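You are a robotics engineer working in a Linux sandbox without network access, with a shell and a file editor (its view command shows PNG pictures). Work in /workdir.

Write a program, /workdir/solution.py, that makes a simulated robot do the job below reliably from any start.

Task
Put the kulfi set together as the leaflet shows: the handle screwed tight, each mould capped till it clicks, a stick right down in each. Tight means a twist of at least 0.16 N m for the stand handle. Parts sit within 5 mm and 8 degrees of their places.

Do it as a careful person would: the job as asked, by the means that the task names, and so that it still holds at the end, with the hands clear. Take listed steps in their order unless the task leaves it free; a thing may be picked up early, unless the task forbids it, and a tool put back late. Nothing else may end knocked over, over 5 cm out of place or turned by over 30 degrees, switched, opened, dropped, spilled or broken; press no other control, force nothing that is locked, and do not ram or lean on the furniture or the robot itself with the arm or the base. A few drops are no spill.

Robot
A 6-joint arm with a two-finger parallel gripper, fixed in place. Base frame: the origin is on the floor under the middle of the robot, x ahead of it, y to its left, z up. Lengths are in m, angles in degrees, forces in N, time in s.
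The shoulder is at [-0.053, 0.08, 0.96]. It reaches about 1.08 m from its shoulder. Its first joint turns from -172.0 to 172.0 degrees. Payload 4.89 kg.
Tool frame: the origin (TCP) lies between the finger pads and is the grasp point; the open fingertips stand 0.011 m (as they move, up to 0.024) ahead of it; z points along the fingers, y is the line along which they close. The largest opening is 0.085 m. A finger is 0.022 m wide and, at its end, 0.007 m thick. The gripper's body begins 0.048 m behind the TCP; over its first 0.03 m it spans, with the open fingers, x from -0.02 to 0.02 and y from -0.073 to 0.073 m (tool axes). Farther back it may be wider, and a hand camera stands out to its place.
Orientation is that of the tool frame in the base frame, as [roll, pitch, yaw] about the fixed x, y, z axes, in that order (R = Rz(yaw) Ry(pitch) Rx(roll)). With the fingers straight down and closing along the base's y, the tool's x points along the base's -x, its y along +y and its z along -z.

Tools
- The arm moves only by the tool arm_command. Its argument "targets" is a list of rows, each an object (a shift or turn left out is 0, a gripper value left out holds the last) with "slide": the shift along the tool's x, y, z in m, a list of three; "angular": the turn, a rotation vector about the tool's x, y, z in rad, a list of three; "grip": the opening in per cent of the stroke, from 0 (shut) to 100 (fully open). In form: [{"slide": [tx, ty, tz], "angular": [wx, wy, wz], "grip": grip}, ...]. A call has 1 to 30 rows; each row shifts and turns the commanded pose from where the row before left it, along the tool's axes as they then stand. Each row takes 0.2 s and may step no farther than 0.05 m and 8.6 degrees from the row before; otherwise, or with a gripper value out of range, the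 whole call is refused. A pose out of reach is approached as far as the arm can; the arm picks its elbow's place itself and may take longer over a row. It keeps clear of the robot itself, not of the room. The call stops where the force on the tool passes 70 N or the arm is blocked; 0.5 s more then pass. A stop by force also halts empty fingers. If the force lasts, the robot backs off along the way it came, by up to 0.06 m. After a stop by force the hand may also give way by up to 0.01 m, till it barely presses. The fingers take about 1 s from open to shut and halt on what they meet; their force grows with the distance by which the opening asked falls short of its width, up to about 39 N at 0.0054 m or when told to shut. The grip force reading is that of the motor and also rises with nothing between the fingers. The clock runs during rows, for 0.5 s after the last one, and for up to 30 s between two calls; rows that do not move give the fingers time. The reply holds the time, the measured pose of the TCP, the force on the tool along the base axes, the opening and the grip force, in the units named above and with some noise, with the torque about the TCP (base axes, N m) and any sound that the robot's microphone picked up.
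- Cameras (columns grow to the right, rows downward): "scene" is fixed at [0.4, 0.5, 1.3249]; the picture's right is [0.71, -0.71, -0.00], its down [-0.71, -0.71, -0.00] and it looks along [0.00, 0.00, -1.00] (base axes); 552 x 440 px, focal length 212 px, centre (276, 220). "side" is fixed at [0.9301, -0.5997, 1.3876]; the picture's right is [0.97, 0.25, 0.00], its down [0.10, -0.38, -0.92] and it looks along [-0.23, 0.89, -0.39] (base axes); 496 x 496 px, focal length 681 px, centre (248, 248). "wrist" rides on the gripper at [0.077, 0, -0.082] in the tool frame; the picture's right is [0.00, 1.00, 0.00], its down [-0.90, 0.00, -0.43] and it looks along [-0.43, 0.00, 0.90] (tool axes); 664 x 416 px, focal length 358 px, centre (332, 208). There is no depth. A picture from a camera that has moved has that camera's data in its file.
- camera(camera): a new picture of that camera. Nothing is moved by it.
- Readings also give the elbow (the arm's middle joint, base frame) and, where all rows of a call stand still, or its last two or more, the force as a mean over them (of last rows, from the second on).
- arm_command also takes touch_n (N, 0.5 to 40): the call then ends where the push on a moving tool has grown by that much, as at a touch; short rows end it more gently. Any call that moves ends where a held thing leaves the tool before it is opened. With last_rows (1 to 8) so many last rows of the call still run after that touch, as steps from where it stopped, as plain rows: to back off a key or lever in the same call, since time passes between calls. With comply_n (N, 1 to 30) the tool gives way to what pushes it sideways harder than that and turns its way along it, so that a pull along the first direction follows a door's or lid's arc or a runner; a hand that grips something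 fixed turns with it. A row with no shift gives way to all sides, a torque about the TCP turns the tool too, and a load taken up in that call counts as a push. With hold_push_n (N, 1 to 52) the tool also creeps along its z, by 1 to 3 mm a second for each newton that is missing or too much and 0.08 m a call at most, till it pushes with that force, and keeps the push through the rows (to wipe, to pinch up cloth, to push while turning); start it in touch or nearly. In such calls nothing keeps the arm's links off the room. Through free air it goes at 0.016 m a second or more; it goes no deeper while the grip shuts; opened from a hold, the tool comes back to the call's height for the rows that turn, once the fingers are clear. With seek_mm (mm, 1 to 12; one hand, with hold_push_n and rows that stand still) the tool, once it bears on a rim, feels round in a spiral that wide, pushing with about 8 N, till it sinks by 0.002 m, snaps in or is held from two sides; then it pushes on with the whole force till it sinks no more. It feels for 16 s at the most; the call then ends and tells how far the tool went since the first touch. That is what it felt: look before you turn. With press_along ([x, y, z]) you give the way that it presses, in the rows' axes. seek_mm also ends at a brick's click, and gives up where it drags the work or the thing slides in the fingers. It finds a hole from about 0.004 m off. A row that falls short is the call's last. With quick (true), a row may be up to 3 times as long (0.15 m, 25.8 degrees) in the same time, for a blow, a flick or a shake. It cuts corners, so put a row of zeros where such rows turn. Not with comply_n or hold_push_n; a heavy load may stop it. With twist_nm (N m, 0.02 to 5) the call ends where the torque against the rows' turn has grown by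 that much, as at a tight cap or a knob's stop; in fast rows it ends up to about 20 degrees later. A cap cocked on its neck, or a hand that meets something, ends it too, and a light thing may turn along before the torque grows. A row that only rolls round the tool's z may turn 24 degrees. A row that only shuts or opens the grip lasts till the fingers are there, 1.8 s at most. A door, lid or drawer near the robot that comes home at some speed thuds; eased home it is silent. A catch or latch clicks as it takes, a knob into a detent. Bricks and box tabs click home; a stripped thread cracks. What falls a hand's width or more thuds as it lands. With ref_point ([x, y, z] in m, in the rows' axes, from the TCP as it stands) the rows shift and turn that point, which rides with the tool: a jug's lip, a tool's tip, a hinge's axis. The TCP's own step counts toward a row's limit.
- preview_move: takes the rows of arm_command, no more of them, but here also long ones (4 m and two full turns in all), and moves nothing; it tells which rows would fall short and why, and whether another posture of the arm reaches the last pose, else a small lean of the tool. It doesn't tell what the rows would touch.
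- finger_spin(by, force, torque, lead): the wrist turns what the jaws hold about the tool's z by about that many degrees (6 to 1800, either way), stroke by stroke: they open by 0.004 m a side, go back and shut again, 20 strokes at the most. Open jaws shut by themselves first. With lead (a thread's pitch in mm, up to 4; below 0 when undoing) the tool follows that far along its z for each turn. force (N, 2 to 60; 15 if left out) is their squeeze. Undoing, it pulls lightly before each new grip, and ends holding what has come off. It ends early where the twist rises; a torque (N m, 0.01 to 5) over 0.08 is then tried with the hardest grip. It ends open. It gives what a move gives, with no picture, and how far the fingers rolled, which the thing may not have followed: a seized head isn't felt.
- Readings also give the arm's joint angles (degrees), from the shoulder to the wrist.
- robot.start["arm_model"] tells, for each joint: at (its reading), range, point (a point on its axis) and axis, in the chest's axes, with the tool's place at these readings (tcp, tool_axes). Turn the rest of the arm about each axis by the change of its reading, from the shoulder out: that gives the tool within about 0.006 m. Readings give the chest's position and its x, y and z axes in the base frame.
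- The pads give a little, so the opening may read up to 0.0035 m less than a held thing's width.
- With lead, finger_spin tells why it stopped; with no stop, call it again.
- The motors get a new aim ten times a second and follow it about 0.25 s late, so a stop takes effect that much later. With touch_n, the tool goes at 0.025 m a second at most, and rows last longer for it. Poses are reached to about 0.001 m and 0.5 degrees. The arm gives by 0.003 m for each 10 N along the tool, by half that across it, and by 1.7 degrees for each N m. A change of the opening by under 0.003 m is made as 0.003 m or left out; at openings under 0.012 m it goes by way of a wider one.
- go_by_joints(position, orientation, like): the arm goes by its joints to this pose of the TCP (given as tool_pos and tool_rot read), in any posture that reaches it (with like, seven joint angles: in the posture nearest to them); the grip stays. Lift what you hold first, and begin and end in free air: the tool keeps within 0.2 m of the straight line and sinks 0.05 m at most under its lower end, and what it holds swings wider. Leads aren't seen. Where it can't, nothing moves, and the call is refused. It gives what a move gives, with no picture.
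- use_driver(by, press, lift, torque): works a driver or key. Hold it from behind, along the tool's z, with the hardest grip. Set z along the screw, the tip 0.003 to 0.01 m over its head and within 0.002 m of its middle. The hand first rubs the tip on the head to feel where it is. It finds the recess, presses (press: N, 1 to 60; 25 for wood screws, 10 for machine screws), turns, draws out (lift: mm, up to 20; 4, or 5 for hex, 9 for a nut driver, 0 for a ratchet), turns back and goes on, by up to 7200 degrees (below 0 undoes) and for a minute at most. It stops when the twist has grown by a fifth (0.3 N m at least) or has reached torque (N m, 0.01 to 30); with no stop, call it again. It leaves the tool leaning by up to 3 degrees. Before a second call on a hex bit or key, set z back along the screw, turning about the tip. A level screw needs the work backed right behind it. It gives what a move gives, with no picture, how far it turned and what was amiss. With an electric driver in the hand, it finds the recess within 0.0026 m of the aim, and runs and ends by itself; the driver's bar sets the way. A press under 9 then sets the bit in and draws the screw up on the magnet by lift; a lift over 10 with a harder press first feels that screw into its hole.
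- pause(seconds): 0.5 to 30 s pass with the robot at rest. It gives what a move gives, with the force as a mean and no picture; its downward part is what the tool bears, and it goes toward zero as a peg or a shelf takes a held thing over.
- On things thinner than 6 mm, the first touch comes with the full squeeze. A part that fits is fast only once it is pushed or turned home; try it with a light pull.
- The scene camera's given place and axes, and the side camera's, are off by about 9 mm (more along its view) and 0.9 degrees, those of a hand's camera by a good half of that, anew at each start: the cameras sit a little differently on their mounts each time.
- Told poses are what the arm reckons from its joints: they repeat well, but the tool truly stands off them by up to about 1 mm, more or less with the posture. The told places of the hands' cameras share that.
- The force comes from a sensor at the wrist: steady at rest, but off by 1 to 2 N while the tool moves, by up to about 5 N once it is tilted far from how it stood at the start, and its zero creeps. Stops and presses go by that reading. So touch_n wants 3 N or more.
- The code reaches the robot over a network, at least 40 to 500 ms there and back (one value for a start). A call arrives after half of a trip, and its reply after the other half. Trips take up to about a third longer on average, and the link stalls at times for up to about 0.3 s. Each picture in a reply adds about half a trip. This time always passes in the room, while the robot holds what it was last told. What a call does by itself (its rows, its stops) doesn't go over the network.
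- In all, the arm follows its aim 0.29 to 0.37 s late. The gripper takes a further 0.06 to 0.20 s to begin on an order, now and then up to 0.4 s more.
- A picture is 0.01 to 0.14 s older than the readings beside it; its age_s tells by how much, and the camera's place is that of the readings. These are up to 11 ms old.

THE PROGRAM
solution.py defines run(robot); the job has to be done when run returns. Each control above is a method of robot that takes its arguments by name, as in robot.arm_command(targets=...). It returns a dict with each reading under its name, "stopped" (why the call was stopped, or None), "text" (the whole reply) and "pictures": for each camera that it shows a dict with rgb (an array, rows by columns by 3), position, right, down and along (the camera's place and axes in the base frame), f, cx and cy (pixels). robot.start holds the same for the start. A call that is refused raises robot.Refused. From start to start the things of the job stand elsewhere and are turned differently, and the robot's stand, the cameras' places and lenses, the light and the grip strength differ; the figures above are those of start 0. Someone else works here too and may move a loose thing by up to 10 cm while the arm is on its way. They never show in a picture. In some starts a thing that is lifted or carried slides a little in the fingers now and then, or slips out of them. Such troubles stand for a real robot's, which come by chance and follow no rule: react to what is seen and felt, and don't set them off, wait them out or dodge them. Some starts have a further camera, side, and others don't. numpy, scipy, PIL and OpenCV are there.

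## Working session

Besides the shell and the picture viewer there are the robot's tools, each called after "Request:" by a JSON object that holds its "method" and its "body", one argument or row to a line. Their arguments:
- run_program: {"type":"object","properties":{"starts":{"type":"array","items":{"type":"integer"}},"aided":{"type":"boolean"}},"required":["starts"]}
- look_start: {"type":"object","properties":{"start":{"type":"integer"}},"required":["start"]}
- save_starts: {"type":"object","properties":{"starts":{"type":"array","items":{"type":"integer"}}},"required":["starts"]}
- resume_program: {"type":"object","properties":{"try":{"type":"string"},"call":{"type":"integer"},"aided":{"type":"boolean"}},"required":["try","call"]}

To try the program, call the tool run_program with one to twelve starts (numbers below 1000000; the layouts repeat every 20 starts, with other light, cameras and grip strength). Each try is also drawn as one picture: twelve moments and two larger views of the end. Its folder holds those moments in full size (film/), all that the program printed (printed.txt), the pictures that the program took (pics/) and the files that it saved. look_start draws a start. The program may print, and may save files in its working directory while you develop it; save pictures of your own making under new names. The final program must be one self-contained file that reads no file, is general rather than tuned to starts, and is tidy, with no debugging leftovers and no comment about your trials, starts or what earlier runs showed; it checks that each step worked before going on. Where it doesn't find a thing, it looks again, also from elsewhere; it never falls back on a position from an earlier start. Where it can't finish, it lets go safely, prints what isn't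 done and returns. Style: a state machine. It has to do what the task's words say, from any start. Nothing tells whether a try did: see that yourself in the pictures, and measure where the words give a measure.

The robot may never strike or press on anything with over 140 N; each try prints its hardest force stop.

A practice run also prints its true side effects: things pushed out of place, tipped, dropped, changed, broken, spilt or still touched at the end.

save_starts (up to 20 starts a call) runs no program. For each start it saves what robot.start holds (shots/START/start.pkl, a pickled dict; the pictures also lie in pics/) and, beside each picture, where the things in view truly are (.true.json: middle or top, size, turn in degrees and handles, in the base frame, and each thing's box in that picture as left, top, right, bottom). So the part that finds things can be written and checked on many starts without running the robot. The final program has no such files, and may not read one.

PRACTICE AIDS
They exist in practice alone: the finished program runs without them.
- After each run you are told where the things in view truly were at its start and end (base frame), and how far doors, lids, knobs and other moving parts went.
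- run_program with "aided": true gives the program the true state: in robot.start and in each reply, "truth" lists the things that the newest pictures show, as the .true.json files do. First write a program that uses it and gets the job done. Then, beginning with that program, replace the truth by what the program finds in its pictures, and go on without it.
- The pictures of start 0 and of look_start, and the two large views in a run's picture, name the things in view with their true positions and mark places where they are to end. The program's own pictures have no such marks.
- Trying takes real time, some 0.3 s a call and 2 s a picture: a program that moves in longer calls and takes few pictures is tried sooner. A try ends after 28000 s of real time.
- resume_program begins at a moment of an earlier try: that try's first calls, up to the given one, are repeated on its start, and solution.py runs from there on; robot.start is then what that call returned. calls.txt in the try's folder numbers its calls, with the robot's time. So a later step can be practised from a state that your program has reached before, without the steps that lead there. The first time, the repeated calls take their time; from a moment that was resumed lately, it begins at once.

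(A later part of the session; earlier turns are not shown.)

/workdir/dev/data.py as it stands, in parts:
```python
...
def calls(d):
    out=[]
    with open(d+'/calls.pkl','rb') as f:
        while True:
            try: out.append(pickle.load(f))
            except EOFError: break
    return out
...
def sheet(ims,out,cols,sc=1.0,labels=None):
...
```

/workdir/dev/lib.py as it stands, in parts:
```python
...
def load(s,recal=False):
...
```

```bash
cd /workdir/dev/src; cat g_plan.py
```

```text
# ---------------------------------------------------------------- planning

SPIN_ANGLES = np.arange(0, 360, 6.0)
SPINS = pose(turn(UP, SPIN_ANGLES), np.zeros(3))
SLACK = 0.009       # how much wider than a part the fingers open
BACK_OFF = 0.045    # the straight run to and from a grasp


@dataclass(eq=False)
class Grip:
    """The tool's pose in a part's frame, with the fingers closing across the part's axis."""
    tool: np.ndarray
    width: float
    cost: float


@dataclass
class Way:
    """How to take a part somewhere: the tool's pose in its frame, and its pose at the end."""
    cost: float
    grip: Grip
    tool: np.ndarray
    end: np.ndarray
    slot: int


def holds_on(kind, pitch):
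    """Places to hold a part: height on its axis, the fingertips' reach beyond, width (mm), cost."""
    sin, cos = abs(np.sin(np.radians(pitch))), abs(np.cos(np.radians(pitch)))
    steep, crosswise, upon = abs(pitch) <= 35, 45 <= abs(pitch) <= 135, 65 <= abs(pitch) <= 115

    def across(height, depth):
        """With the pads' corner so deep beyond the axis, and their contact centred at the height."""
        contact = min(depth / (sin * cos + 1e-9), 22 / sin)
        return height + np.sign(abs(pitch) - 90) * (11 / sin - contact / 2), (depth - 11 * cos) / sin

    if kind is STAND and steep:
        yield 14 + 11 * sin, 0, 28, 0
    if kind is PLATE and steep:
        yield 5.5 + 11 * sin, 0, 32, 4 * sin ** 2
    if kind is CAP and abs(pitch) <= 25:
        yield 12.2 + 11 * sin, 0, 16, 15 * sin ** 2
    if kind is CAP and abs(pitch) >= 40:
        yield 5.5, 5, 49, 3
    if kind is MOULD and steep:
        yield 75, 15, 42, 0
    if kind is MOULD and crosswise:
        yield from ((*across(71, 16), 42, 0.5), (*across(72, 10), 42, 2), (*across(10, 9), 30, 3))
    if kind is MOULD and upon:
        yield *across(40, 10), 36.5, 3
    if kind is HANDLE and steep:
        yield 87, 9, 27.6, 0
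    if kind is HANDLE and crosswise:
        for depth, cost in ((10, 0), (7, 1.2), (4.5, 4)):
            yield from ((*across(87, depth + 1), 27.6, cost), (*across(38, depth), 9.6, cost),
                        (*across(52, depth), 9.6, cost), (*across(7, min(depth, 9)), 21.6, cost + 1))
    if kind is STICK and steep:
        yield 113, 9, 7, 0
    if kind is STICK and upon:
        yield from ((*across(height, 1.4), 7, 0) for height in (106, 62, 19))


@functools.lru_cache(None)
def grips_of(kind):
    grips = []
    for pitch in range(-180, 180, 5):
        rotation = turn([0, 1, 0], np.array(180.0 - pitch))
        for height, beyond, width, cost in holds_on(kind, pitch):
            tool = pose(rotation, MM * height * UP - (fingertip(MM * width) - MM * beyond) * rotation[:, 2])
            if not kind.contains(carry(tool, hand_points(round(width + 1)))).any():
                grips.append(Grip(tool, MM * width, cost))
    return grips


@functools.lru_cache(None)
def hooks():
    """Poses of the shut fingertips just over the handle's shaft, between its two shoulders."""
    found = []
    for pitch, roll in itertools.product(range(50, 131, 10), (0, 75, 90, 105, 180, 255, 270, 285)):
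        rotation = turn([0, 1, 0], np.array(180.0 - pitch)) @ turn(UP, np.array(float(roll)))
        points = hand_points(0) @ rotation.T
        lowest = points[points[:, 0] > points[:, 0].max() - 0.002]
        tool = pose(rotation, [-0.0055 - lowest[:, 0].max(), 0, 0.045] - lowest.mean(0) * [0, 1, 1])
        if not HANDLE.contains(carry(tool, hand_points(0)), 0).any():
            found.append(Grip(tool, 0.0, 0.5 * (roll % 90 > 0)))
    return found


def along_fingers(tool, distance):
    return shifted(tool, distance * tool[..., :3, 2])


def aligned(kind, place, goal):
    """The goal, spun about its axis so that a part gets there with the least turning."""
    spin = bearing(goal[:3, :3].T @ place[:3, 0])
    return goal @ pose(turn(UP, np.array(spin - wrap(spin, kind.period or 1e-6))), np.zeros(3))


class Planner:
    """Chooses grips and paths that the arm can reach and that keep clear of everything."""

    def __init__(self, kinematics, terrain):
        self.kinematics, self.terrain = kinematics, terrain

    def reach(self, tools):
        """Spare reach in m; below zero also where the wrist would touch something."""
        spare, links = self.kinematics.solve(tools)
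        return np.where(self.terrain.passes(links), spare, -1)

    def site_costs(self, kind, place, grips, most_lift=0.135):
        """The cost of each grip at each spin about the axis, for a part at a place."""
        tools = place @ SPINS @ np.stack([grip.tool for grip in grips])[:, None]
        lift = min(kind.length + 0.035, most_lift) if place[2, 2] > 0.8 else 0.025
        spare = np.minimum(self.reach(tools), self.reach(shifted(tools, lift * UP)))
        tilt, slope = angle(tools[..., :3, 2], -UP), abs(tools[..., 2, 1])
        roll = abs(self.kinematics.roll(tools))
        costs = ((tilt / 50) ** 2 + 5 * slope ** 2 + 0.3 * (roll / 180) ** 2 + ramp(roll, 160, 173)
                 + 1.5 * ramp(spare, 0.03, 0))
        costs[(spare < 0.003) | (tilt > 88) | (slope > 0.6)] = np.inf
        for k, grip in enumerate(grips):
            open_gap, usable = grip.width + SLACK, np.isfinite(costs[k])
            sunk = along_fingers(tools[k, usable], fingertip(grip.width) - fingertip(open_gap))
            room = self.terrain.room(sunk, body_of(open_gap))
            costs[k, usable] += np.where(room > 0, 6 / np.maximum(room, 1), np.inf)
        return costs

    def transfers(self, kind, start, ends):
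        """The ways from a pose to any of the ends, each of which is a pose, a cost and a slot."""
        grips = grips_of(kind)
        first = self.site_costs(kind, start, grips)
        usable = np.flatnonzero(np.isfinite(first.min(1)))
        if not len(usable):
            return
        classes = len(SPINS) * kind.period // 360 if kind.period else 1
        for end, extra, slot in ends:
            costs = self.site_costs(kind, end, [grips[k] for k in usable])
            for (k, cost), same in itertools.product(zip(usable, costs), range(classes)):
                a, b, spins = first[k, same::classes], cost[same::classes], SPINS[same::classes]
                total = grips[k].cost + a.min() + b.min() + extra
                if np.isfinite(total):
                    taken, left = spins[a.argmin()], spins[b.argmin()]
                    yield Way(total, grips[k], taken @ grips[k].tool, end @ left @ inverse(taken), slot)

    def has_room(self, kind, place):
        """Whether a part at a pose keeps well clear of everything."""
        skin = kind.skin(0.004)
        return self.terrain.room(shifted(place, 0.003 * UP)[None], (skin, np.ones(len(skin))))[0] >= 8

    def drags(self, start, ends):
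        """The ways to draw a lying handle lengthwise to any of the ends, each a pose and a cost."""
        first = self.site_costs(HANDLE, start, hooks())
        first[:, (start @ SPINS)[:, 2, 0] > -0.85] = np.inf      # the hook has to come from above
        core = HANDLE.skin(0.003) * [0.6, 0.6, 1]
        for end, extra in ends:
            slide = self.terrain.room(straight(start, end), (core, np.ones(len(core))))
            if slide.min() < 1 or not self.terrain.bears(carry(end, core)):
                continue
            costs = first + self.site_costs(HANDLE, end, hooks()) + [[hook.cost] for hook in hooks()] + extra
            for k, spin in zip(*np.unravel_index(np.argsort(costs, None)[:12], costs.shape)):
                tool = SPINS[spin] @ hooks()[k].tool
                stroke = straight(start @ tool, end @ tool)
                if np.isfinite(costs[k, spin]) and self.free(stroke, body_of(0), 1):
                    yield Way(costs[k, spin], hooks()[k], tool, end, None)
                    break

    def way_out(self, kind, place, tool, gap):
        """The shift that takes the open hand clear of a part, back along its fingers or up; or None."""
        body = body_of(gap)
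        over = carry(place, kind.skin(0.006))[:, 2].max() - carry(tool, fingertip(gap) * UP)[2] + 0.025
        for shift in (-BACK_OFF * tool[:3, 2], max(over, BACK_OFF) * UP):
            path = straight(shifted(tool, shift), tool)
            if self.free(path, body, 1) and not kind.contains(carry(inverse(place) @ path, body[0])).any():
                return shift
        return None

    def set_down_pose(self, part, goal, width):
        """The tool's pose that brings a held part to a goal with little turning, or None."""
        goal = aligned(part.kind, part.pose, goal)
        near = shifted(goal, 0.003 * UP)        # the last of the way is made by touch
        costs = self.site_costs(part.kind, near, [Grip(inverse(part.in_hand), width, 0)])[0]
        costs += np.where(SPIN_ANGLES % (part.kind.period or 1), np.inf, abs(wrap(SPIN_ANGLES)) / 3)
        return goal @ SPINS[costs.argmin()] @ inverse(part.in_hand) if np.isfinite(costs.min()) else None

    def onward_costs(self, kind, stages, goals):
        """For a part at each stage, the cost of getting it to a goal, by other stages if need be."""
        grips = grips_of(kind)
        sites = np.stack([self.site_costs(kind, place, grips).min(1) for place in [*stages, *goals]])
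        hops = (sites[:len(stages), None] + sites + [grip.cost for grip in grips]).min(2) + 4
        costs = np.r_[np.full(len(stages), np.inf), np.zeros(len(goals))]
        for _ in range(2):
            costs[:len(stages)] = (hops + costs).min(1)
        return costs[:len(stages)]

    def raised(self, tool, level):
        """The pose lifted to a level, and drawn in as far as the arm's reach demands."""
        inward = -np.arange(0, 0.2, 0.005)[:, None] * self.kinematics.outward(tool[:3, 3])
        tools = shifted(tool, inward + (level - tool[2, 3]) * UP)
        return tools[np.argmax(self.reach(tools) > 0.004)]

    def free(self, path, body, room):
        return self.reach(path).min() > -0.001 and self.terrain.room(path, body).min() >= room

    def route(self, start, end, body, end_body):
        """A path up, round and down, no higher than need be; None if there is none.

        The fingers take their new opening before the last leg.
        """
        start_room = min(self.terrain.room(start[None], body)[0], 4)
        end_room = np.clip(self.terrain.room(end[None], end_body)[0], 1, 4)
        if body is end_body and norm((end - start)[:3, 3]) < 0.1 and norm(turn_between(start, end)) < 0.3:
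            if self.free(straight(start, end), body, min(start_room, end_room)):
                return [straight(start, end)]
        for level in max(start[2, 3], end[2, 3]) + np.arange(0, 0.28, 0.015):
            up, down = straight(start, self.raised(start, level)), straight(self.raised(end, level), end)
            if self.free(up, body, start_room) and self.free(down, end_body, end_room):
                for bulge in (0, 0.05, -0.04):
                    over = self.kinematics.between(up[-1], down[0], bulge)
                    if self.free(over, body, 15):
                        return [up, over, down]
        return None

    def vantage(self, target, distance, roll, body):
        """A pose from which the wrist camera shows the target, clear of the fingers."""
        for farther, tilt in itertools.product(np.arange(0, 0.25, 0.02), (0, 10, 20, 30, 40)):
            z = self.kinematics.outward(target) * np.sin(np.radians(tilt)) - UP * np.cos(np.radians(tilt))
            tool = self.kinematics.tool_pose(target, z, np.array(float(roll)))
            tool = shifted(tool, -tool[:3, :3] @ (CAMERA + (distance + farther) * SIGHT))
            if self.reach(tool) > 0.015 and self.terrain.room(shifted(tool, -0.01 * UP)[None], body)[0] >= 15:
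                return tool
        return None
```

```bash
cd /workdir/dev/src; cat b_shapes.py h_world.py
```

```text
# ---------------------------------------------------------------- shapes

def circle(height, radius, centre=(0, 0, 0)):
    """Points and tangents round a level circle."""
    around = np.linspace(0, 360, int(np.clip(radius * 3.5, 16, 120)), endpoint=False)
    return MM * (np.add(centre, [0, 0, height]) + radius * heading(around)), heading(around + 90)


def segment(a, b, count=5):
    a, b = np.asarray(a, float), np.asarray(b, float)
    t = (np.arange(count)[:, None] + 0.5) / count
    return MM * (a + t * (b - a)), np.tile(unit(b - a), (count, 1))


def hexagon(height, across, down=None):
    """Edges of a hexagon whose flats face x, and of the prism that reaches down from it."""
    corners = across / np.sqrt(3) * heading(np.arange(30, 390, 60)) + UP * height
    edges = [segment(a, b) for a, b in zip(corners, np.roll(corners, 1, 0))]
    return edges + [segment(a, a - UP * down) for a in corners if down]


class Kind:
    """A part's shape, round about its z with the origin in its foot, and the edges that it shows.

    The profile lists (height, radius) in mm. Curves and flanks are listed by the cue that shows
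    them; a flank is the silhouette between two heights. A bore is a centre, a radius and a height.
    """

    def __init__(self, name, profile, curves, flanks=None, bores=(), period=None):
        self.name, self.period = name, period
        self.heights, self.radii = MM * np.array(profile, float).T
        self.length, self.width = self.heights[-1], 2 * self.radii.max()
        self.curves = {cue: [np.concatenate(c) for c in zip(*some)] for cue, some in curves.items()}
        self.flanks = flanks or {}
        self.bores = [[MM * np.asarray(measure) for measure in bore] for bore in bores]
        self.middle = UP * self.length / 2
        self.slices = np.unique(np.round(np.r_[self.heights[:-1] + 0.0006, self.heights[1:] - 0.0006], 3))

    def radius(self, height):
        return np.interp(height, self.heights, self.radii, left=0, right=0)

    def contains(self, points, inset=0.0004):
        height = points[..., 2]
        inside = ((norm(points[..., :2]) < self.radius(height) - inset)
                  & (height > inset) & (height < self.length - inset))
        for centre, radius, top in self.bores:
            inside &= (norm(points[..., :2] - centre[:2]) > radius + inset) | (height > top + inset)
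        return inside

    def hides(self, points, eye):
        """Which of the points the part hides from an eye, all in its own frame."""
        rays = unit(eye - points)
        nearest = -dot(points[:, :2], rays[:, :2]) / (dot(rays[:, :2], rays[:, :2]) + 1e-9)
        steps = [np.full(len(points), step) for step in (0.001, 0.002, 0.004, 0.008, 0.016)] + [nearest]
        steps += [(height - points[:, 2]) / np.where(rays[:, 2], rays[:, 2], 1e-9)
                  for height in self.slices]
        steps = np.clip(steps, 0.001, norm(eye - points))[..., None]
        return self.contains(points + steps * rays).any(0)

    def edges(self, eye):
        """For each cue, the points and tangents of the edges seen from a place in this frame."""
        found = {cue: [curve] for cue, curve in self.curves.items()}
        for cue, flanks in self.flanks.items():
            for low, high in flanks:
                r0, r1 = self.radius(MM * np.array([low + 0.01, high - 0.01])) / MM
                graze = (r0 + (r1 - r0) * (eye[2] / MM - low) / (high - low)) * MM / norm(eye[:2])
                for side in (-1, 1) if abs(graze) < 0.9 else ():
                    out = heading(bearing(eye) + side * np.degrees(np.arccos(graze)))
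                    found.setdefault(cue, []).append(segment(
                        r0 * out + low * UP, r1 * out + high * UP, int((high - low) / 2.5) + 1))
        for cue, some in found.items():
            points, tangents = (np.concatenate(c) for c in zip(*some))
            seen = ~self.hides(points, eye)
            yield cue, points[seen], tangents[seen]

    @functools.lru_cache(None)
    def skin(self, spacing):
        """Points all over the surface."""
        outline = np.column_stack([np.r_[0, self.radii, 0], np.r_[0, self.heights, self.length]])
        along = np.r_[0, np.cumsum(norm(np.diff(outline, axis=0)))]
        stations = np.union1d(np.arange(0, along[-1], spacing), along)
        return np.concatenate([
            r * heading(np.linspace(0, 360, int(2 * np.pi * r / spacing) + 1, endpoint=False)) + z * UP
            for r, z in zip(*(np.interp(stations, along, c) for c in outline.T))])


MAT = 0.008       # thickness of the mats that parts may lie on
HOLES = 66 * heading(np.arange(0, 360, 60))

STAND = Kind(
    "stand", [(0, 90), (6.3, 89.3), (6.8, 16.8), (10, 14), (42, 14), (42.01, 8.2), (57, 8.2),
              (59, 6.8), (59.01, 4), (72, 4), (73, 3)],
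    {"any": [circle(6.3, 89.3), circle(6.8, 16.8), circle(42, 14), circle(73, 3),
             *hexagon(57, 16.4, 15), *hexagon(42, 16.4), *hexagon(59, 13.6)]},
    {"any": [(12, 42)]}, period=60)
PLATE = Kind(
    "plate", [(0, 91), (4, 91), (4.01, 16), (18, 16)],
    {"orange": [circle(z, r, centre) for z in (0.5, 4)
                for r, centre in [(91, (0, 0, 0))] + [(18.3, hole) for hole in HOLES]],
     "any": [circle(18, 16), *hexagon(18, 17.2)]},
    bores=[(hole, 18.3, 4) for hole in HOLES], period=60)
HANDLE = Kind(
    "handle", [(0, 10.8), (16, 10.8), (21.6, 4.8), (66, 4.8), (72.6, 6.4), (77.3, 13.8), (96, 13.8),
               (100, 9)],
    {"any": [circle(0, 10.8), circle(16, 10.8), circle(21.6, 4.8), circle(72.6, 6.4),
             circle(77.3, 13.6), circle(96, 13.6), circle(100, 9)]},
    {"any": [(0, 16), (22, 66), (72.6, 77.3), (77.3, 96)]})
MOULD = Kind(
    "mould", [(0, 11.6), (1, 12.8), (75, 21)],
    {"rim": [circle(75, 20.2)], "any": [circle(0, 11.6), circle(75, 21), circle(75, 19.5)]},
    {"any": [(1, 75)]})
CAP = Kind(
    "cap", [(0, 24.5), (11, 24.5), (11.01, 8), (22, 8)],
    {"green": [circle(0, 24.5)],
     "any": [circle(0, 21.3), circle(8, 4), circle(10.8, 24.5), circle(22, 8), circle(22, 6)]},
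    {"green": [(0, 11)]}, bores=[((0, 0), 21.3, 8)])
STICK = Kind(
    "stick", [(0, 2.7), (0.8, 3.5), (124.2, 3.5), (125, 2.7)],
    {"any": [circle(0, 2.9), circle(125, 2.9)]}, {"any": [(1, 124)]})


CAMERA = np.array([0.077, 0, -0.082])           # in tool axes
SIGHT = unit([-0.33, 0, 0.944])                 # from the camera, between the fingers and ahead of them


def fingertip(gap):
    """How far the fingertips stand ahead of the TCP at an opening."""
    return np.interp(gap, [0.016, 0.045, 0.060, 0.085], [0.0244, 0.0218, 0.019, 0.011])


def hand_slabs(gap):
    """The gripper as convex slabs in tool axes: an outline in y and z, and a range of x, in mm."""
    g, tip = gap / MM / 2, fingertip(gap) / MM
    knee = (np.interp(g, [0, 20, 42.5], [64, 69, 70]), np.interp(g, [0, 42.5], [-65, -90]))
    finger = [([(g, tip), (g + 8, tip), (g + 15, tip - 6), (g + 16, tip - 37), (g, tip - 37)], -11, 11),
              ([(g + 16, tip - 33), (g + 32, tip - 46), (knee[0], knee[1] + 4), (knee[0], knee[1] - 7),
                (38, -95), (g + 2, tip - 37)], -14, 14),
              ([(g + 2, tip - 38), (g + 14, tip - 38), (g + 14, tip - 50), (10, -78)], -20, 20)]
    finger += [([(-y, z) for y, z in outline], x0, x1) for outline, x0, x1 in finger]
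    body = [(42, -90, -48, -20, 20), (18, -125, -82, -58, -35), (18, -120, -76, 58, 98),
            (40, -200, -90, -22, 22), (22, -200, -90, -40, 60)]
    return finger + [([(-y, z0), (y, z0), (y, z1), (-y, z1)], x0, x1) for y, z0, z1, x0, x1 in body]


# ---------------------------------------------------------------- what is where

@dataclass
class Seat:
    """How a part goes down into its place; lengths in m."""
    depth: float            # from where it first can touch down to its seat
    hover: float            # the gap over that first touch at which the camera shows it well
    slack: float            # how far short of its seat it may stop and still be in
    support: Kind = None    # the part that it goes on or into
    height: float = 0.0     # of its foot over the support's foot
    count: int = 1


SEATS = {
    PLATE: Seat(0.031, 0.045, 0.005, STAND, 0.042),
    HANDLE: Seat(0.008, 0.020, 0.004, PLATE, 0.023),
    MOULD: Seat(0.039, 0.020, 0.010, PLATE, -0.035, 6),
    CAP: Seat(0.008, 0.060, 0.0045, MOULD, 0.067, 6),
    STICK: Seat(0.0855, 0.040, 0.005, CAP, -0.0635, 6),
}
CLOTH = Seat(0.004, 0.026, 0.006)       # a free spot on the table
ORIGIN = Seat(0.035, 0.020, 0.012)      # where a part was taken from, be it a rack or a hole
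COUNTS = {STAND: 1, **{kind: seat.count for kind, seat in SEATS.items()}}
PERCHES = (0.020, 0.042)    # heights at which a fallen part may lie on other things
THREAD = 0.005      # how far the handle sinks as it is screwed on
SHIFTS_IN_HAND = [      # ever wider spreads for the fit of a held part, in tool axes
    (0.6, 0.3, 0.8, 0.2, 0.4, 0.3), (1.5, 0.4, 2.5, 0.5, 2, 1.5), (3, 0.4, 5, 1, 8, 4), (4, 1, 6, 2, 10, 9)]


@dataclass(eq=False)
class Part:
    kind: Kind
    pose: np.ndarray
    slot: int = None            # which of its kind's places in the set it has taken
    fast: bool = False          # screwed tight, or clicked
    in_hand: np.ndarray = None  # its pose in the tool's frame, while it is held

    @property
    def middle(self):
        return carry(self.pose, self.kind.middle)

    def shown(self, view):
        """The share of it that lies within a picture and clear of the fingers."""
        return view.sees(carry(self.pose, self.kind.skin(0.012))).mean()

    def overlaps(self, other):
        if self.kind is other.kind and norm(self.middle - other.middle) < max(0.015, 0.6 * self.kind.width):
            return True
        return any(b.kind.contains(carry(inverse(b.pose) @ a.pose, a.kind.skin(0.004)), 0.002).mean() > 0.12
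                   for a, b in ((self, other), (other, self)))


class World:
    """The parts and the table as the wrist camera has shown them."""

    def __init__(self, height):
        self.height = height
        self.mount = self.white = self.table = None
        self.parts = []
        self.hunches = []       # places where a missing part may be, for a closer look
        self.block = np.zeros((0, 3))

    def of(self, kind):
        return [part for part in self.parts if part.kind is kind]

    def loose(self, kind):
        return [part for part in self.of(kind) if part.slot is None]

    def seated(self, kind, slot=0):
        return next((part for part in self.of(kind) if part.slot == slot), None)

    def missing(self):
        return [kind for kind, count in COUNTS.items() if len(self.of(kind)) < count]

    @property
    def anchor(self):
        """The part by which the whole set is followed."""
        return self.seated(PLATE) or self.seated(STAND)

    def support(self, kind, slot):
        under = SEATS[kind].support
        return self.seated(under, slot if COUNTS[under] > 1 else 0)

    def goal(self, kind, slot):
        support = self.support(kind, slot).pose
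        aside = MM * HOLES[slot] * (kind is MOULD)
        return pose(frame(UP, support[:3, 0]), carry(support, aside) + SEATS[kind].height * UP)

    def open_slots(self, kind):
        return [slot for slot in range(COUNTS[kind])
                if kind in SEATS and self.support(kind, slot) and not self.seated(kind, slot)]

    def terrain(self, *without):
        standing = [part for part in self.parts if part.in_hand is None and part not in without]
        return Terrain(self.table, standing, self.block)

    def develop(self, view):
        view.mount(self.mount)
        view.develop(self.white)

    def fit(self, part, views, spread, axes=None, pivot=None):
        """The part's pose by these pictures and its score, which is None if they hardly show it."""
        views = sorted((view for view in views if part.shown(view) > 0.15),
                       key=lambda view: norm(view.eye - part.middle) / part.shown(view))[:6]
        blockers = [other for other in self.parts if other is not part
                    and norm((other.middle - part.middle)[:2]) < 0.12 + other.kind.width / 2]
        if axes is None:
            axes = turn(UP, bearing(part.pose[:3, 2]))
        fit = EdgeFit(part.kind, views, spread, axes, blockers, pivot)
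        place, score = fit.run(part.pose)
        return place, (score if fit.count >= 25 else None)

    def put(self, part, place):
        """Notes a part's new pose; the rest of the set goes along with its anchor."""
        if part is self.anchor:
            motion = place @ inverse(part.pose)
            for other in self.parts:
                if other.slot is not None and other is not part:
                    other.pose = motion @ other.pose
        part.pose = place

    def refit(self, part, views):
        """Whether the part is about where it was thought to be; None if the pictures can't tell."""
        rest = rest_of(part.kind, part.pose)
        spread, axes = np.array(rest.spread, float), None
        if part.slot is not None:
            spread = np.minimum(spread, (2, 2, 1.5, 0.2, 0.2, 20))
        if len(views) == 1:     # one picture can't tell how far off a thing is
            sight = part.middle - views[0].eye
            if part.slot is not None and angle(sight, -UP) > 55:
                spread, axes = np.minimum(spread, (0.2, 2, 2, 1, 1, 2)), turn(UP, bearing(sight))
            else:
                spread = np.minimum(spread, (2, 2, 0.3, 1, 1, 2))
        place, score = self.fit(part, views, spread, axes)
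        LOG("refit", part.kind.name, part.slot, len(views), score, (place - part.pose)[:3, 3] / MM, np.degrees(turn_between(part.pose, place)))  # DEV
        if score is None or 0.6 * rest.least < score < rest.least:
            return None
        if score >= rest.least:
            self.put(part, place)
        return bool(score >= rest.least)

    def refit_held(self, part, view):
        """Finds how the part sits in the fingers; a wider shift needs a clearly better fit."""
        part.pose = view.tool @ part.in_hand
        pads = carry(inverse(part.in_hand), (fingertip(view.gap) - 0.008) * UP)
        fits = [self.fit(part, [view], spread, view.tool[:3, :3], pads) for spread in SHIFTS_IN_HAND]
        scores = np.array([score or 0 for _, score in fits])
        if scores.max() < 0.31:
            LOG("held", part.kind.name, scores)  # DEV
            raise Setback(f"the {part.kind.name} is not seen where the fingers should hold it")
        part.pose = fits[np.argmax(scores - 0.045 * np.arange(len(fits)))][0]
        LOG("held", part.kind.name, scores, (inverse(view.tool) @ part.pose - part.in_hand)[:3, 3] / MM, np.degrees(turn_between(view.tool @ part.in_hand, part.pose)))  # DEV
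        part.in_hand = inverse(view.tool) @ part.pose

    def search(self, kind, views, chart, perched):
        """Adds missing parts that the pictures show: in the set, on the table, or perched on things."""
        for slot in self.open_slots(kind):
            part = Part(kind, self.goal(kind, slot), slot)
            if len(self.of(kind)) < COUNTS[kind] and self.refit(part, views):
                self.parts.append(part)
        wanted = COUNTS[kind] - len(self.of(kind))
        finder = Finder(views, chart, self.height + np.array(PERCHES if perched else (0, MAT)))
        rests = [rest for rest in RESTS if rest.kind is kind and (rest.lying or kind is CAP or not perched)]
        found, unsure = [], []
        for rest in rests if wanted else ():
            guesses = finder.candidates(rest, COUNTS[kind] + 5)
            for (place, direction), surface in itertools.product(guesses, finder.surfaces):
                part = Part(kind, resting(kind, rest.tilt, place + surface * UP, direction))
                if not any(part.overlaps(other) for other in self.parts):
                    part.pose, score = self.fit(part, views, np.multiply(rest.spread, 1 + perched))
                    margin = (score or 0) - rest.least - 0.06 * perched
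                    sure = margin >= 0 and sum(part.shown(view) > 0.6 for view in views) >= 2
                    (found if sure else unsure).append((margin, part))
        chosen = self.apart(found)
        LOG("search", kind.name + "^" * perched, wanted, [(round(margin, 2), round(angle(p.pose[:3, 2], UP)), p.middle) for margin, p in chosen])  # DEV
        for _, part in chosen[:wanted]:
            part.slot = 0 if kind is STAND else None
            self.parts.append(part)
        if len(chosen) < wanted:
            self.hunches += [part.middle for _, part in self.apart(unsure)[:1 if perched else wanted + 2]]

    def apart(self, fits):
        """The fits, best first, that take the room neither of a better one nor of a known part."""
        kept = []
        for margin, part in sorted(fits, key=lambda fit: -fit[0]):
            if not any(part.overlaps(other) for other in self.parts + [other for _, other in kept]):
                kept.append((margin, part))
        return kept

    def follow_set(self, views, chart):
        """Finds the set again after it was moved; tells whether it did."""
        anchor = self.anchor
        rest = rest_of(anchor.kind, anchor.pose)
        before = anchor.pose
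        for place, _ in Finder(views, chart, [before[2, 3]]).candidates(rest, 3):
            self.put(anchor, pose(before[:3, :3], place + before[2, 3] * UP))
            if self.refit(anchor, views):
                return True
            self.put(anchor, before)
        return False

    def update(self, views, chart, doubtful=None):
        """Refits what is known, forgets what is gone, and looks for what is missing."""
        if self.anchor and self.refit(self.anchor, views) is False and not self.follow_set(views, chart):
            self.parts = [part for part in self.parts if part.slot is None]
        for part in list(self.parts):
            in_view = part.slot is None and sum(part.shown(view) for view in views) > 1.7
            if (in_view or part is doubtful) and self.refit(part, views) is False:
                self.parts.remove(part)
        self.hunches = []
        for perched in (False, True):
            for kind in self.missing():
                self.search(kind, views, chart, perched)
        sticks = [part.middle for part in self.loose(STICK) if part.pose[2, 2] > 0.9]
        if len(sticks) == COUNTS[STICK]:
            self.block = stick_block(np.array(sticks), self.height)

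    def explain_table(self):
        """The known parts account for the hidden cloth round them."""
        for part in self.parts:
            self.table.clear_round(part, 0.02 if part.kind is STAND else 0.055)


def stick_block(sticks, table):
    """Points over the top of the block that the sticks stand in."""
    centre, size, direction = cv2.minAreaRect(np.float32(sticks[:, :2] / MM))
    x, y = np.meshgrid(*(np.arange(-side / 2 - 14, side / 2 + 14, 0.7) for side in size))
    top = np.column_stack([x.ravel(), y.ravel(), np.full(x.size, 38)])
    return MM * (top @ turn(UP, np.array(direction)).T + [*centre, 0]) + table * UP
```

```bash
cd /workdir/runs/034_start52343; awk '{printf "%s:%s:%s  ", $1,$2,substr($4,1,3)} NR%12==0{print ""}' calls.txt | sed -n 32,60p; ls pics | sed -n '230,430p' | grep png | tr '\n' ' '; cat pics/$(ls pics | grep json | tail -1) | head -c 800; cat /workdir/dev/mv.py | head -40
```

```text
373:714.9:arm  374:716.2:arm  375:717.6:arm  376:717.7:cam  377:720.7:arm  378:720.8:cam  379:722.2:arm  380:723.8:arm  381:726.0:arm  382:727.2:arm  383:731.0:arm  384:732.7:arm  
385:732.8:cam  386:734.3:arm  387:738.4:arm  388:739.8:go_  389:746.8:arm  390:753.6:arm  391:754.7:arm  392:755.8:arm  393:757.4:arm  394:759.2:arm  395:762.0:arm  396:762.1:cam  
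397:765.0:arm  398:766.1:arm  399:766.2:cam  400:769.1:arm  401:769.3:cam  402:774.0:arm  403:775.1:arm  404:775.2:cam  405:778.3:arm  406:778.4:cam  407:780.0:arm  408:781.6:arm  
409:783.2:arm  410:785.4:arm  411:785.5:cam  412:786.9:arm  413:791.7:arm  414:793.0:arm  415:794.6:arm  416:794.7:cam  417:797.3:arm  418:798.5:arm  419:798.6:cam  420:801.6:arm  
421:801.7:cam  422:803.1:arm  423:804.7:arm  424:806.6:arm  425:809.1:arm  426:810.5:arm  427:810.6:cam  428:812.0:arm  429:816.7:arm  430:818.1:arm  431:819.6:arm  432:819.8:cam  
433:821.5:arm  434:824.0:arm  435:825.1:arm  436:825.3:cam  437:828.3:arm  438:828.4:cam  439:829.8:arm  440:831.4:arm  441:833.0:arm  442:835.1:arm  443:835.3:cam  444:836.9:arm  
445:841.6:arm  446:843.0:arm  447:844.5:arm  448:844.7:cam  449:846.8:arm  450:849.9:arm  451:851.2:arm  452:851.4:cam  453:853.4:arm  454:853.5:cam  455:855.6:arm  456:855.7:cam  
457:857.8:arm  458:857.9:cam  459:860.0:arm  460:860.1:cam  461:862.2:arm  462:863.3:arm  463:863.4:cam  464:865.5:arm  465:865.6:cam  466:869.2:arm  467:870.3:arm  468:870.4:cam  
469:873.1:arm  470:873.2:cam  471:874.5:arm  472:877.0:arm  473:877.1:cam  474:878.4:arm  475:880.9:arm  476:881.0:cam  477:883.7:arm  478:883.8:cam  479:890.7:arm  480:892.0:arm  
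481:893.1:arm  482:893.2:cam  483:896.0:arm  484:896.2:cam  485:898.8:arm  486:899.9:arm  487:900.0:cam  488:902.9:arm  489:904.0:arm  490:904.2:cam  491:907.0:arm  492:908.1:arm  
493:908.2:cam  494:910.9:arm  495:911.0:cam  496:923.3:arm  497:927.7:arm  498:927.8:cam  499:929.0:arm  500:931.0:arm  501:931.1:cam  502:932.4:arm  503:934.4:arm  504:934.5:cam  
505:936.5:arm  506:937.7:arm  507:937.8:cam  508:939.9:arm  509:941.0:arm  510:941.1:cam  511:943.2:arm  512:944.3:arm  513:944.4:cam  514:946.5:arm  515:946.6:cam  516:949.5:arm  
517:950.6:arm  518:950.7:cam  519:952.0:arm  520:954.5:arm  521:954.6:cam  522:955.9:arm  523:958.4:arm  524:958.5:cam  525:959.8:arm  526:962.3:arm  527:962.5:cam  528:965.1:arm  
529:965.2:cam  530:972.1:arm  531:973.2:arm  532:973.4:cam  533:976.0:arm  534:976.1:cam  535:977.4:arm  536:979.9:arm  537:980.0:cam  538:981.3:arm  539:983.9:arm  540:984.0:cam  
541:986.7:arm  542:987.8:arm  543:987.9:cam  544:990.6:arm  545:991.7:arm  546:991.8:cam  547:1001.6:arm  548:1005.7:arm  549:1005.8:cam  550:1007.9:arm  551:1008.0:cam  552:1010.0:arm  
553:1011.1:arm  554:1011.3:cam  555:1013.3:arm  556:1014.5:arm  557:1014.6:cam  558:1016.6:arm  559:1017.8:arm  560:1017.9:cam  561:1020.1:arm  562:1021.2:arm  563:1021.3:cam  564:1023.4:arm  
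565:1024.5:arm  566:1024.6:cam  567:1028.1:arm  568:1029.2:arm  569:1029.3:cam  570:1030.6:arm  571:1033.1:arm  572:1033.2:cam  573:1035.9:arm  574:1036.0:cam  575:1038.7:arm  576:1039.8:arm  
577:1039.9:cam  578:1042.6:arm  579:1043.7:arm  580:1043.8:cam  581:1050.7:arm  582:1052.0:arm  583:1053.1:arm  584:1053.2:cam  585:1055.9:arm  586:1057.0:arm  587:1057.1:cam  588:1059.8:arm  
589:1059.9:cam  590:1061.2:arm  591:1063.7:arm  592:1063.8:cam  593:1066.5:arm  594:1066.6:cam  595:1067.9:arm  596:1070.5:arm  597:1070.7:cam  598:1086.7:arm  599:1087.8:arm  600:1087.9:cam  
601:1091.1:arm  602:1096.0:arm  603:1096.1:cam  604:1097.4:arm  605:1099.3:arm  606:1099.4:cam  607:1101.5:arm  608:1101.6:cam  609:1102.8:arm  610:1104.7:arm  611:1104.9:cam  612:1106.1:arm  
613:1108.0:arm  614:1108.2:cam  615:1109.4:arm  616:1111.4:arm  617:1111.5:cam  618:1112.7:arm  619:1114.7:arm  620:1114.8:cam  621:1117.7:arm  622:1118.8:arm  623:1118.9:cam  624:1120.2:arm  
625:1122.7:arm  626:1122.8:cam  627:1124.0:arm  628:1126.6:arm  629:1126.7:cam  630:1128.0:arm  631:1130.5:arm  632:1130.6:cam  633:1133.4:arm  634:1133.6:cam  635:1140.4:arm  636:1141.5:arm  
637:1141.7:cam  638:1144.3:arm  639:1145.4:arm  640:1145.6:cam  641:1148.2:arm  642:1148.4:cam  643:1151.0:arm  644:1151.1:cam  645:1153.8:arm  646:1154.9:arm  647:1155.0:cam  648:1157.7:arm  
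649:1157.8:cam  650:1167.9:arm  651:1172.0:arm  652:1172.1:cam  653:1173.4:arm  654:1175.3:arm  655:1175.4:cam  656:1177.5:arm  657:1177.6:cam  658:1179.8:arm  659:1179.9:cam  660:1182.0:arm  
661:1182.1:cam  662:1184.1:arm  663:1185.2:arm  664:1185.4:cam  665:1187.4:arm  666:1188.6:arm  667:1188.7:cam  668:1192.2:arm  669:1193.3:arm  670:1193.4:cam  671:1196.4:arm  672:1196.5:cam  
673:1199.1:arm  674:1199.3:cam  675:1201.9:arm  676:1202.0:cam  677:1204.7:arm  678:1204.8:cam  679:1211.7:arm  680:1213.0:arm  681:1214.2:arm  682:1214.3:cam  683:1216.9:arm  684:1218.0:arm  
685:1218.2:cam  686:1220.8:arm  687:1220.9:cam  688:1223.6:arm  689:1224.7:arm  690:1224.8:cam  691:1227.5:arm  692:1227.6:cam  693:1230.3:arm  694:1231.4:arm  695:1231.5:cam  696:1242.8:arm  
697:1246.4:go_  456_wrist.png 459_wrist.png 461_wrist.png 467_wrist.png 472_wrist.png 476_wrist.png 478_wrist.png 483_wrist.png 489_wrist.png 493_wrist.png 495_wrist.png 497_wrist.png 499_wrist.png 501_wrist.png 504_wrist.png 506_wrist.png 509_wrist.png 511_wrist.png 514_wrist.png 518_wrist.png 520_wrist.png 524_wrist.png 526_wrist.png 529_wrist.png 532_wrist.png 535_wrist.png 537_wrist.png 541_wrist.png 544_wrist.png 547_wrist.png 550_wrist.png 553_wrist.png 556_wrist.png 558_wrist.png 561_wrist.png 564_wrist.png 567_wrist.png 570_wrist.png 572_wrist.png 575_wrist.png 577_wrist.png 581_wrist.png 584_wrist.png 587_wrist.png 590_wrist.png 593_wrist.png 595_wrist.png 598_wrist.png 601_wrist.png 604_wrist.png 607_wrist.png 610_wrist.png 614_wrist.png 617_wrist.png 619_wrist.png 622_wrist.png 625_wrist.png 629_wrist.png 632_wrist.png 634_wrist.png 637_wrist.png 639_wrist.png 642_wrist.png 646_wrist.png 649_wrist.png 652_wrist.png 654_wrist.png 657_wrist.png 660_wrist.png 663_wrist.png 666_wrist.png 669_wrist.png 672_wrist.png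 675_wrist.png 678_wrist.png 680_wrist.png 683_wrist.png 687_wrist.png 689_wrist.png 691_wrist.png 694_wrist.png 696_wrist.png 699_wrist.png 702_wrist.png 704_wrist.png 706_wrist.png 708_wrist.png 711_wrist.png 714_wrist.png 717_wrist.png 719_wrist.png 721_wrist.png 723_wrist.png 726_wrist.png 730_wrist.png 733_wrist.png 735_wrist.png 738_wrist.png 740_wrist.png 743_wrist.png {"position": [0.8116, -0.1578, 1.1843], "right": [-0.8113, -0.4705, -0.3469], "down": [-0.5489, 0.8173, 0.1752], "along": [0.2011, 0.3326, -0.9214], "f": 358.4, "cx": 332.0, "cy": 208.0, "age_s": 0.022}"pictures of several runs: mv.py '[(run,[calls])]' cols scale"
from lib import *
ims=[];ns=[]
for run,want in eval(sys.argv[1]):
    d=glob.glob(f'/workdir/runs/{run}*')[0]; C=calls(d); cams=[n for n,c in enumerate(C) if c[0]=='camera']
    for n in want:
        n=min(cams,key=lambda c:abs(c-n)); ims.append(cv2.imdecode(C[n][2]['picture']['rgb'],cv2.IMREAD_COLOR)); ns.append(f'{run[-3:]}:{n}')
sheet(ims,'/workdir/v/s.png',int(sys.argv[2]),float(sys.argv[3]),ns)
```

```bash
cd /workdir/dev; grep -n "def sheet" -A14 lib.py; cat > fp.py <<'EOF'
"pictures of a final-build run by call number: fp.py run first last cols scale"
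import sys,glob,os,cv2,json,numpy as np
from lib import sheet
d=glob.glob(f'/workdir/runs/{sys.argv[1]}*')[0]
cams=[int(l.split()[0]) for l in open(d+'/calls.txt') if 'camera' in l]
pics=sorted(glob.glob(d+'/pics/*_wrist.png'))
pics=pics[len(pics)-len(cams):]
sel=[(c,p) for c,p in zip(cams,pics) if int(sys.argv[2])<=c<=int(sys.argv[3])]
for c,p in sel:
    j=json.load(open(p[:-4]+'.json')); print(c,os.path.basename(p),j['position'],j['along'])
sheet([cv2.imread(p) for c,p in sel],'/workdir/v/s.png',int(sys.argv[4]),float(sys.argv[5]),[str(c) for c,p in sel])
EOF
python fp.py 034_start52343 395 456 4 0.6
```

```text
396 435_wrist.png [0.4534, 0.4586, 1.0457] [-0.1882, 0.3826, -0.9046]
399 438_wrist.png [0.3408, 0.4772, 1.0452] [0.297, 0.3072, -0.9041]
401 440_wrist.png [0.3198, 0.5888, 1.0452] [0.3889, -0.1778, -0.904]
404 443_wrist.png [0.1715, 0.767, 1.0175] [0.3391, 0.3781, -0.8614]
406 445_wrist.png [0.174, 0.7704, 0.9726] [0.3394, 0.3781, -0.8613]
411 450_wrist.png [0.3764, 0.6612, 1.1032] [-0.0339, 0.4977, -0.8667]
416 456_wrist.png [0.3762, 0.6581, 1.0213] [-0.0336, 0.4984, -0.8663]
419 459_wrist.png [0.1779, 0.7325, 1.0254] [0.1259, 0.4106, -0.9031]
421 461_wrist.png [0.1781, 0.7341, 0.98] [0.1255, 0.4107, -0.9031]
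427 467_wrist.png [0.4606, 0.5793, 1.1087] [0.0145, 0.4233, -0.9059]
432 472_wrist.png [0.4615, 0.5799, 1.0285] [0.0143, 0.4239, -0.9056]
436 476_wrist.png [0.148, 0.7046, 1.0253] [0.1238, 0.4147, -0.9015]
438 478_wrist.png [0.1476, 0.7074, 0.9813] [0.1264, 0.4057, -0.9052]
443 483_wrist.png [0.3128, 0.6174, 1.109] [0.2201, 0.3614, -0.9061]
448 489_wrist.png [0.3116, 0.6174, 1.0282] [0.2236, 0.364, -0.9042]
452 493_wrist.png [-0.0706, 0.4955, 1.2037] [0.1172, 0.4137, -0.9029]
454 495_wrist.png [0.0909, 0.5107, 1.204] [0.2288, 0.3591, -0.9048]
456 497_wrist.png [0.246, 0.477, 1.2034] [0.3398, 0.2691, -0.9012]
```

View /workdir/v/s.png

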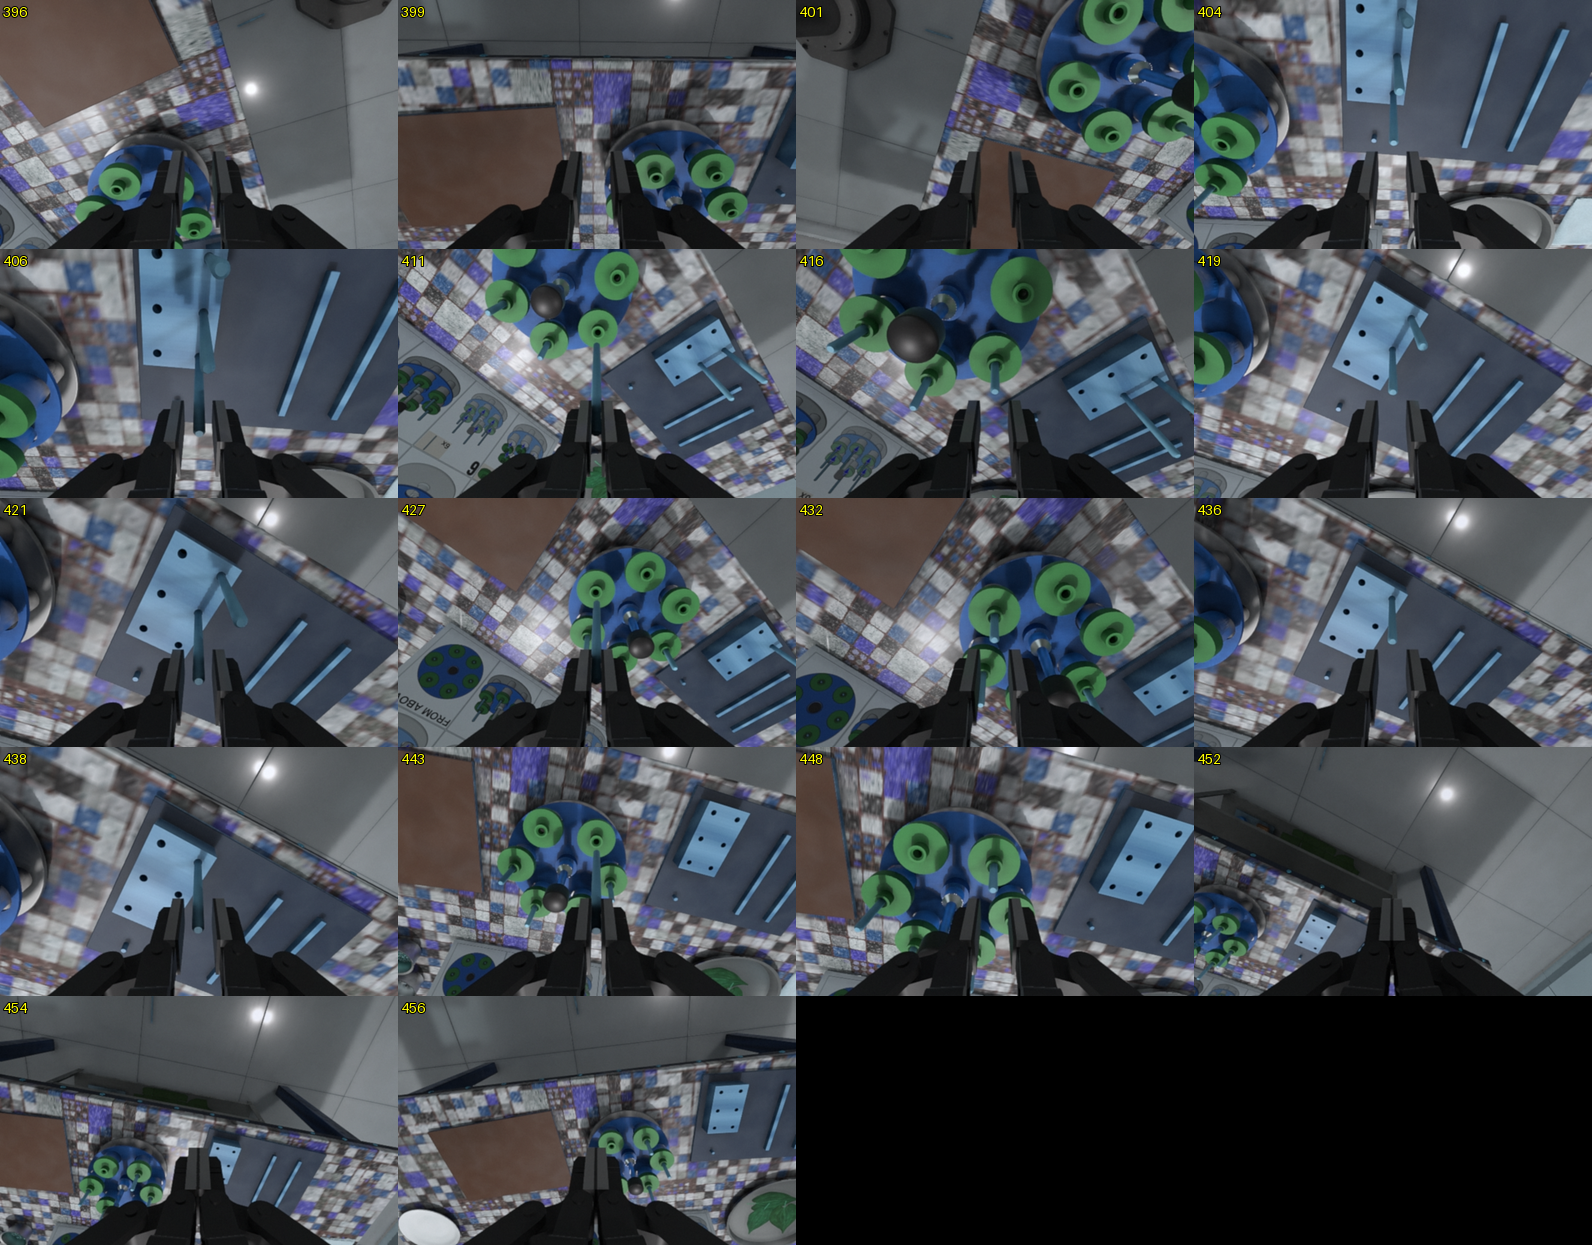

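```bash
cd /workdir/dev; sed -i 's/cv2.imread(p) for/cv2.imread(p)[...,::-1].copy() for/' fp.py; python fp.py 034_start52343 330 395 4 0.6; sed -n 335,396p /workdir/runs/034_start52343/calls.txt | tr '\n' ';'
```

```text
331 367_wrist.png [0.379, 0.6948, 1.0997] [0.3084, 0.4085, -0.8591]
336 372_wrist.png [0.375, 0.6913, 1.0194] [0.3088, 0.4096, -0.8584]
339 375_wrist.png [0.1906, 0.6975, 1.0179] [0.1998, 0.458, -0.8662]
341 377_wrist.png [0.1924, 0.7019, 0.9732] [0.2002, 0.458, -0.8662]
346 382_wrist.png [0.4274, 0.6513, 1.1013] [0.3067, 0.3965, -0.8653]
351 387_wrist.png [0.4248, 0.6485, 1.0204] [0.307, 0.3976, -0.8647]
354 391_wrist.png [0.2141, 0.6761, 1.0258] [-0.0982, 0.4198, -0.9023]
356 393_wrist.png [0.2137, 0.6767, 0.98] [-0.0981, 0.4197, -0.9024]
363 400_wrist.png [0.4133, 0.6715, 1.0446] [-0.2746, 0.3353, -0.9012]
365 402_wrist.png [0.3002, 0.6636, 1.0446] [0.224, 0.3723, -0.9007]
367 404_wrist.png [0.2545, 0.7671, 1.0445] [0.4227, -0.0807, -0.9026]
369 406_wrist.png [0.2226, 0.7208, 0.9822] [0.429, 0.0109, -0.9033]
372 409_wrist.png [0.3337, 0.6616, 0.9819] [-0.2302, 0.3624, -0.9031]
376 414_wrist.png [0.3609, 0.7034, 0.9285] [-0.3803, 0.1377, -0.9146]
378 416_wrist.png [0.358, 0.6941, 0.8841] [-0.3682, 0.1675, -0.9146]
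385 423_wrist.png [0.355, 0.4922, 0.8935] [0.306, 0.3095, -0.9003]
335 653.5 s arm_command;336 653.6 s camera;337 656.6 s arm_command;338 657.7 s arm_command;339 658.0 s camera;340 661.0 s arm_command;341 661.1 s camera;342 662.5 s arm_command;343 664.1 s arm_command;344 665.7 s arm_command;345 668.1 s arm_command;346 668.2 s camera;347 669.6 s arm_command;348 674.3 s arm_command;349 675.4 s arm_command;350 677.0 s arm_command;351 677.1 s camera;352 680.4 s arm_command;353 681.6 s arm_command;354 681.7 s camera;355 684.7 s arm_command;356 684.8 s camera;357 686.4 s arm_command;358 688.0 s arm_command;359 689.6 s arm_command;360 691.2 s arm_command;361 693.2 s arm_command;362 694.7 s arm_command;363 694.9 s camera;364 697.8 s arm_command;365 697.9 s camera;366 700.8 s arm_command;367 700.9 s camera;368 703.6 s arm_command;369 703.7 s camera;370 708.0 s arm_command;371 709.2 s arm_command;372 709.3 s camera;373 714.9 s arm_command;374 716.2 s arm_command;375 717.6 s arm_command;376 717.7 s camera;377 720.7 s arm_command;378 720.8 s camera;379 722.2 s arm_command;380 723.8 s arm_command;381 726.0 s arm_command;382 727.2 s arm_command;383 731.0 s arm_command;384 732.7 s arm_command;385 732.8 s camera;386 734.3 s arm_command;387 738.4 s arm_command;388 739.8 s go_by_joints;389 746.8 s arm_command;390 753.6 s arm_command;391 754.7 s arm_command;392 755.8 s arm_command;393 757.4 s arm_command;394 759.2 s arm_command;395 762.0 s arm_command;396 762.1 s camera;
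```

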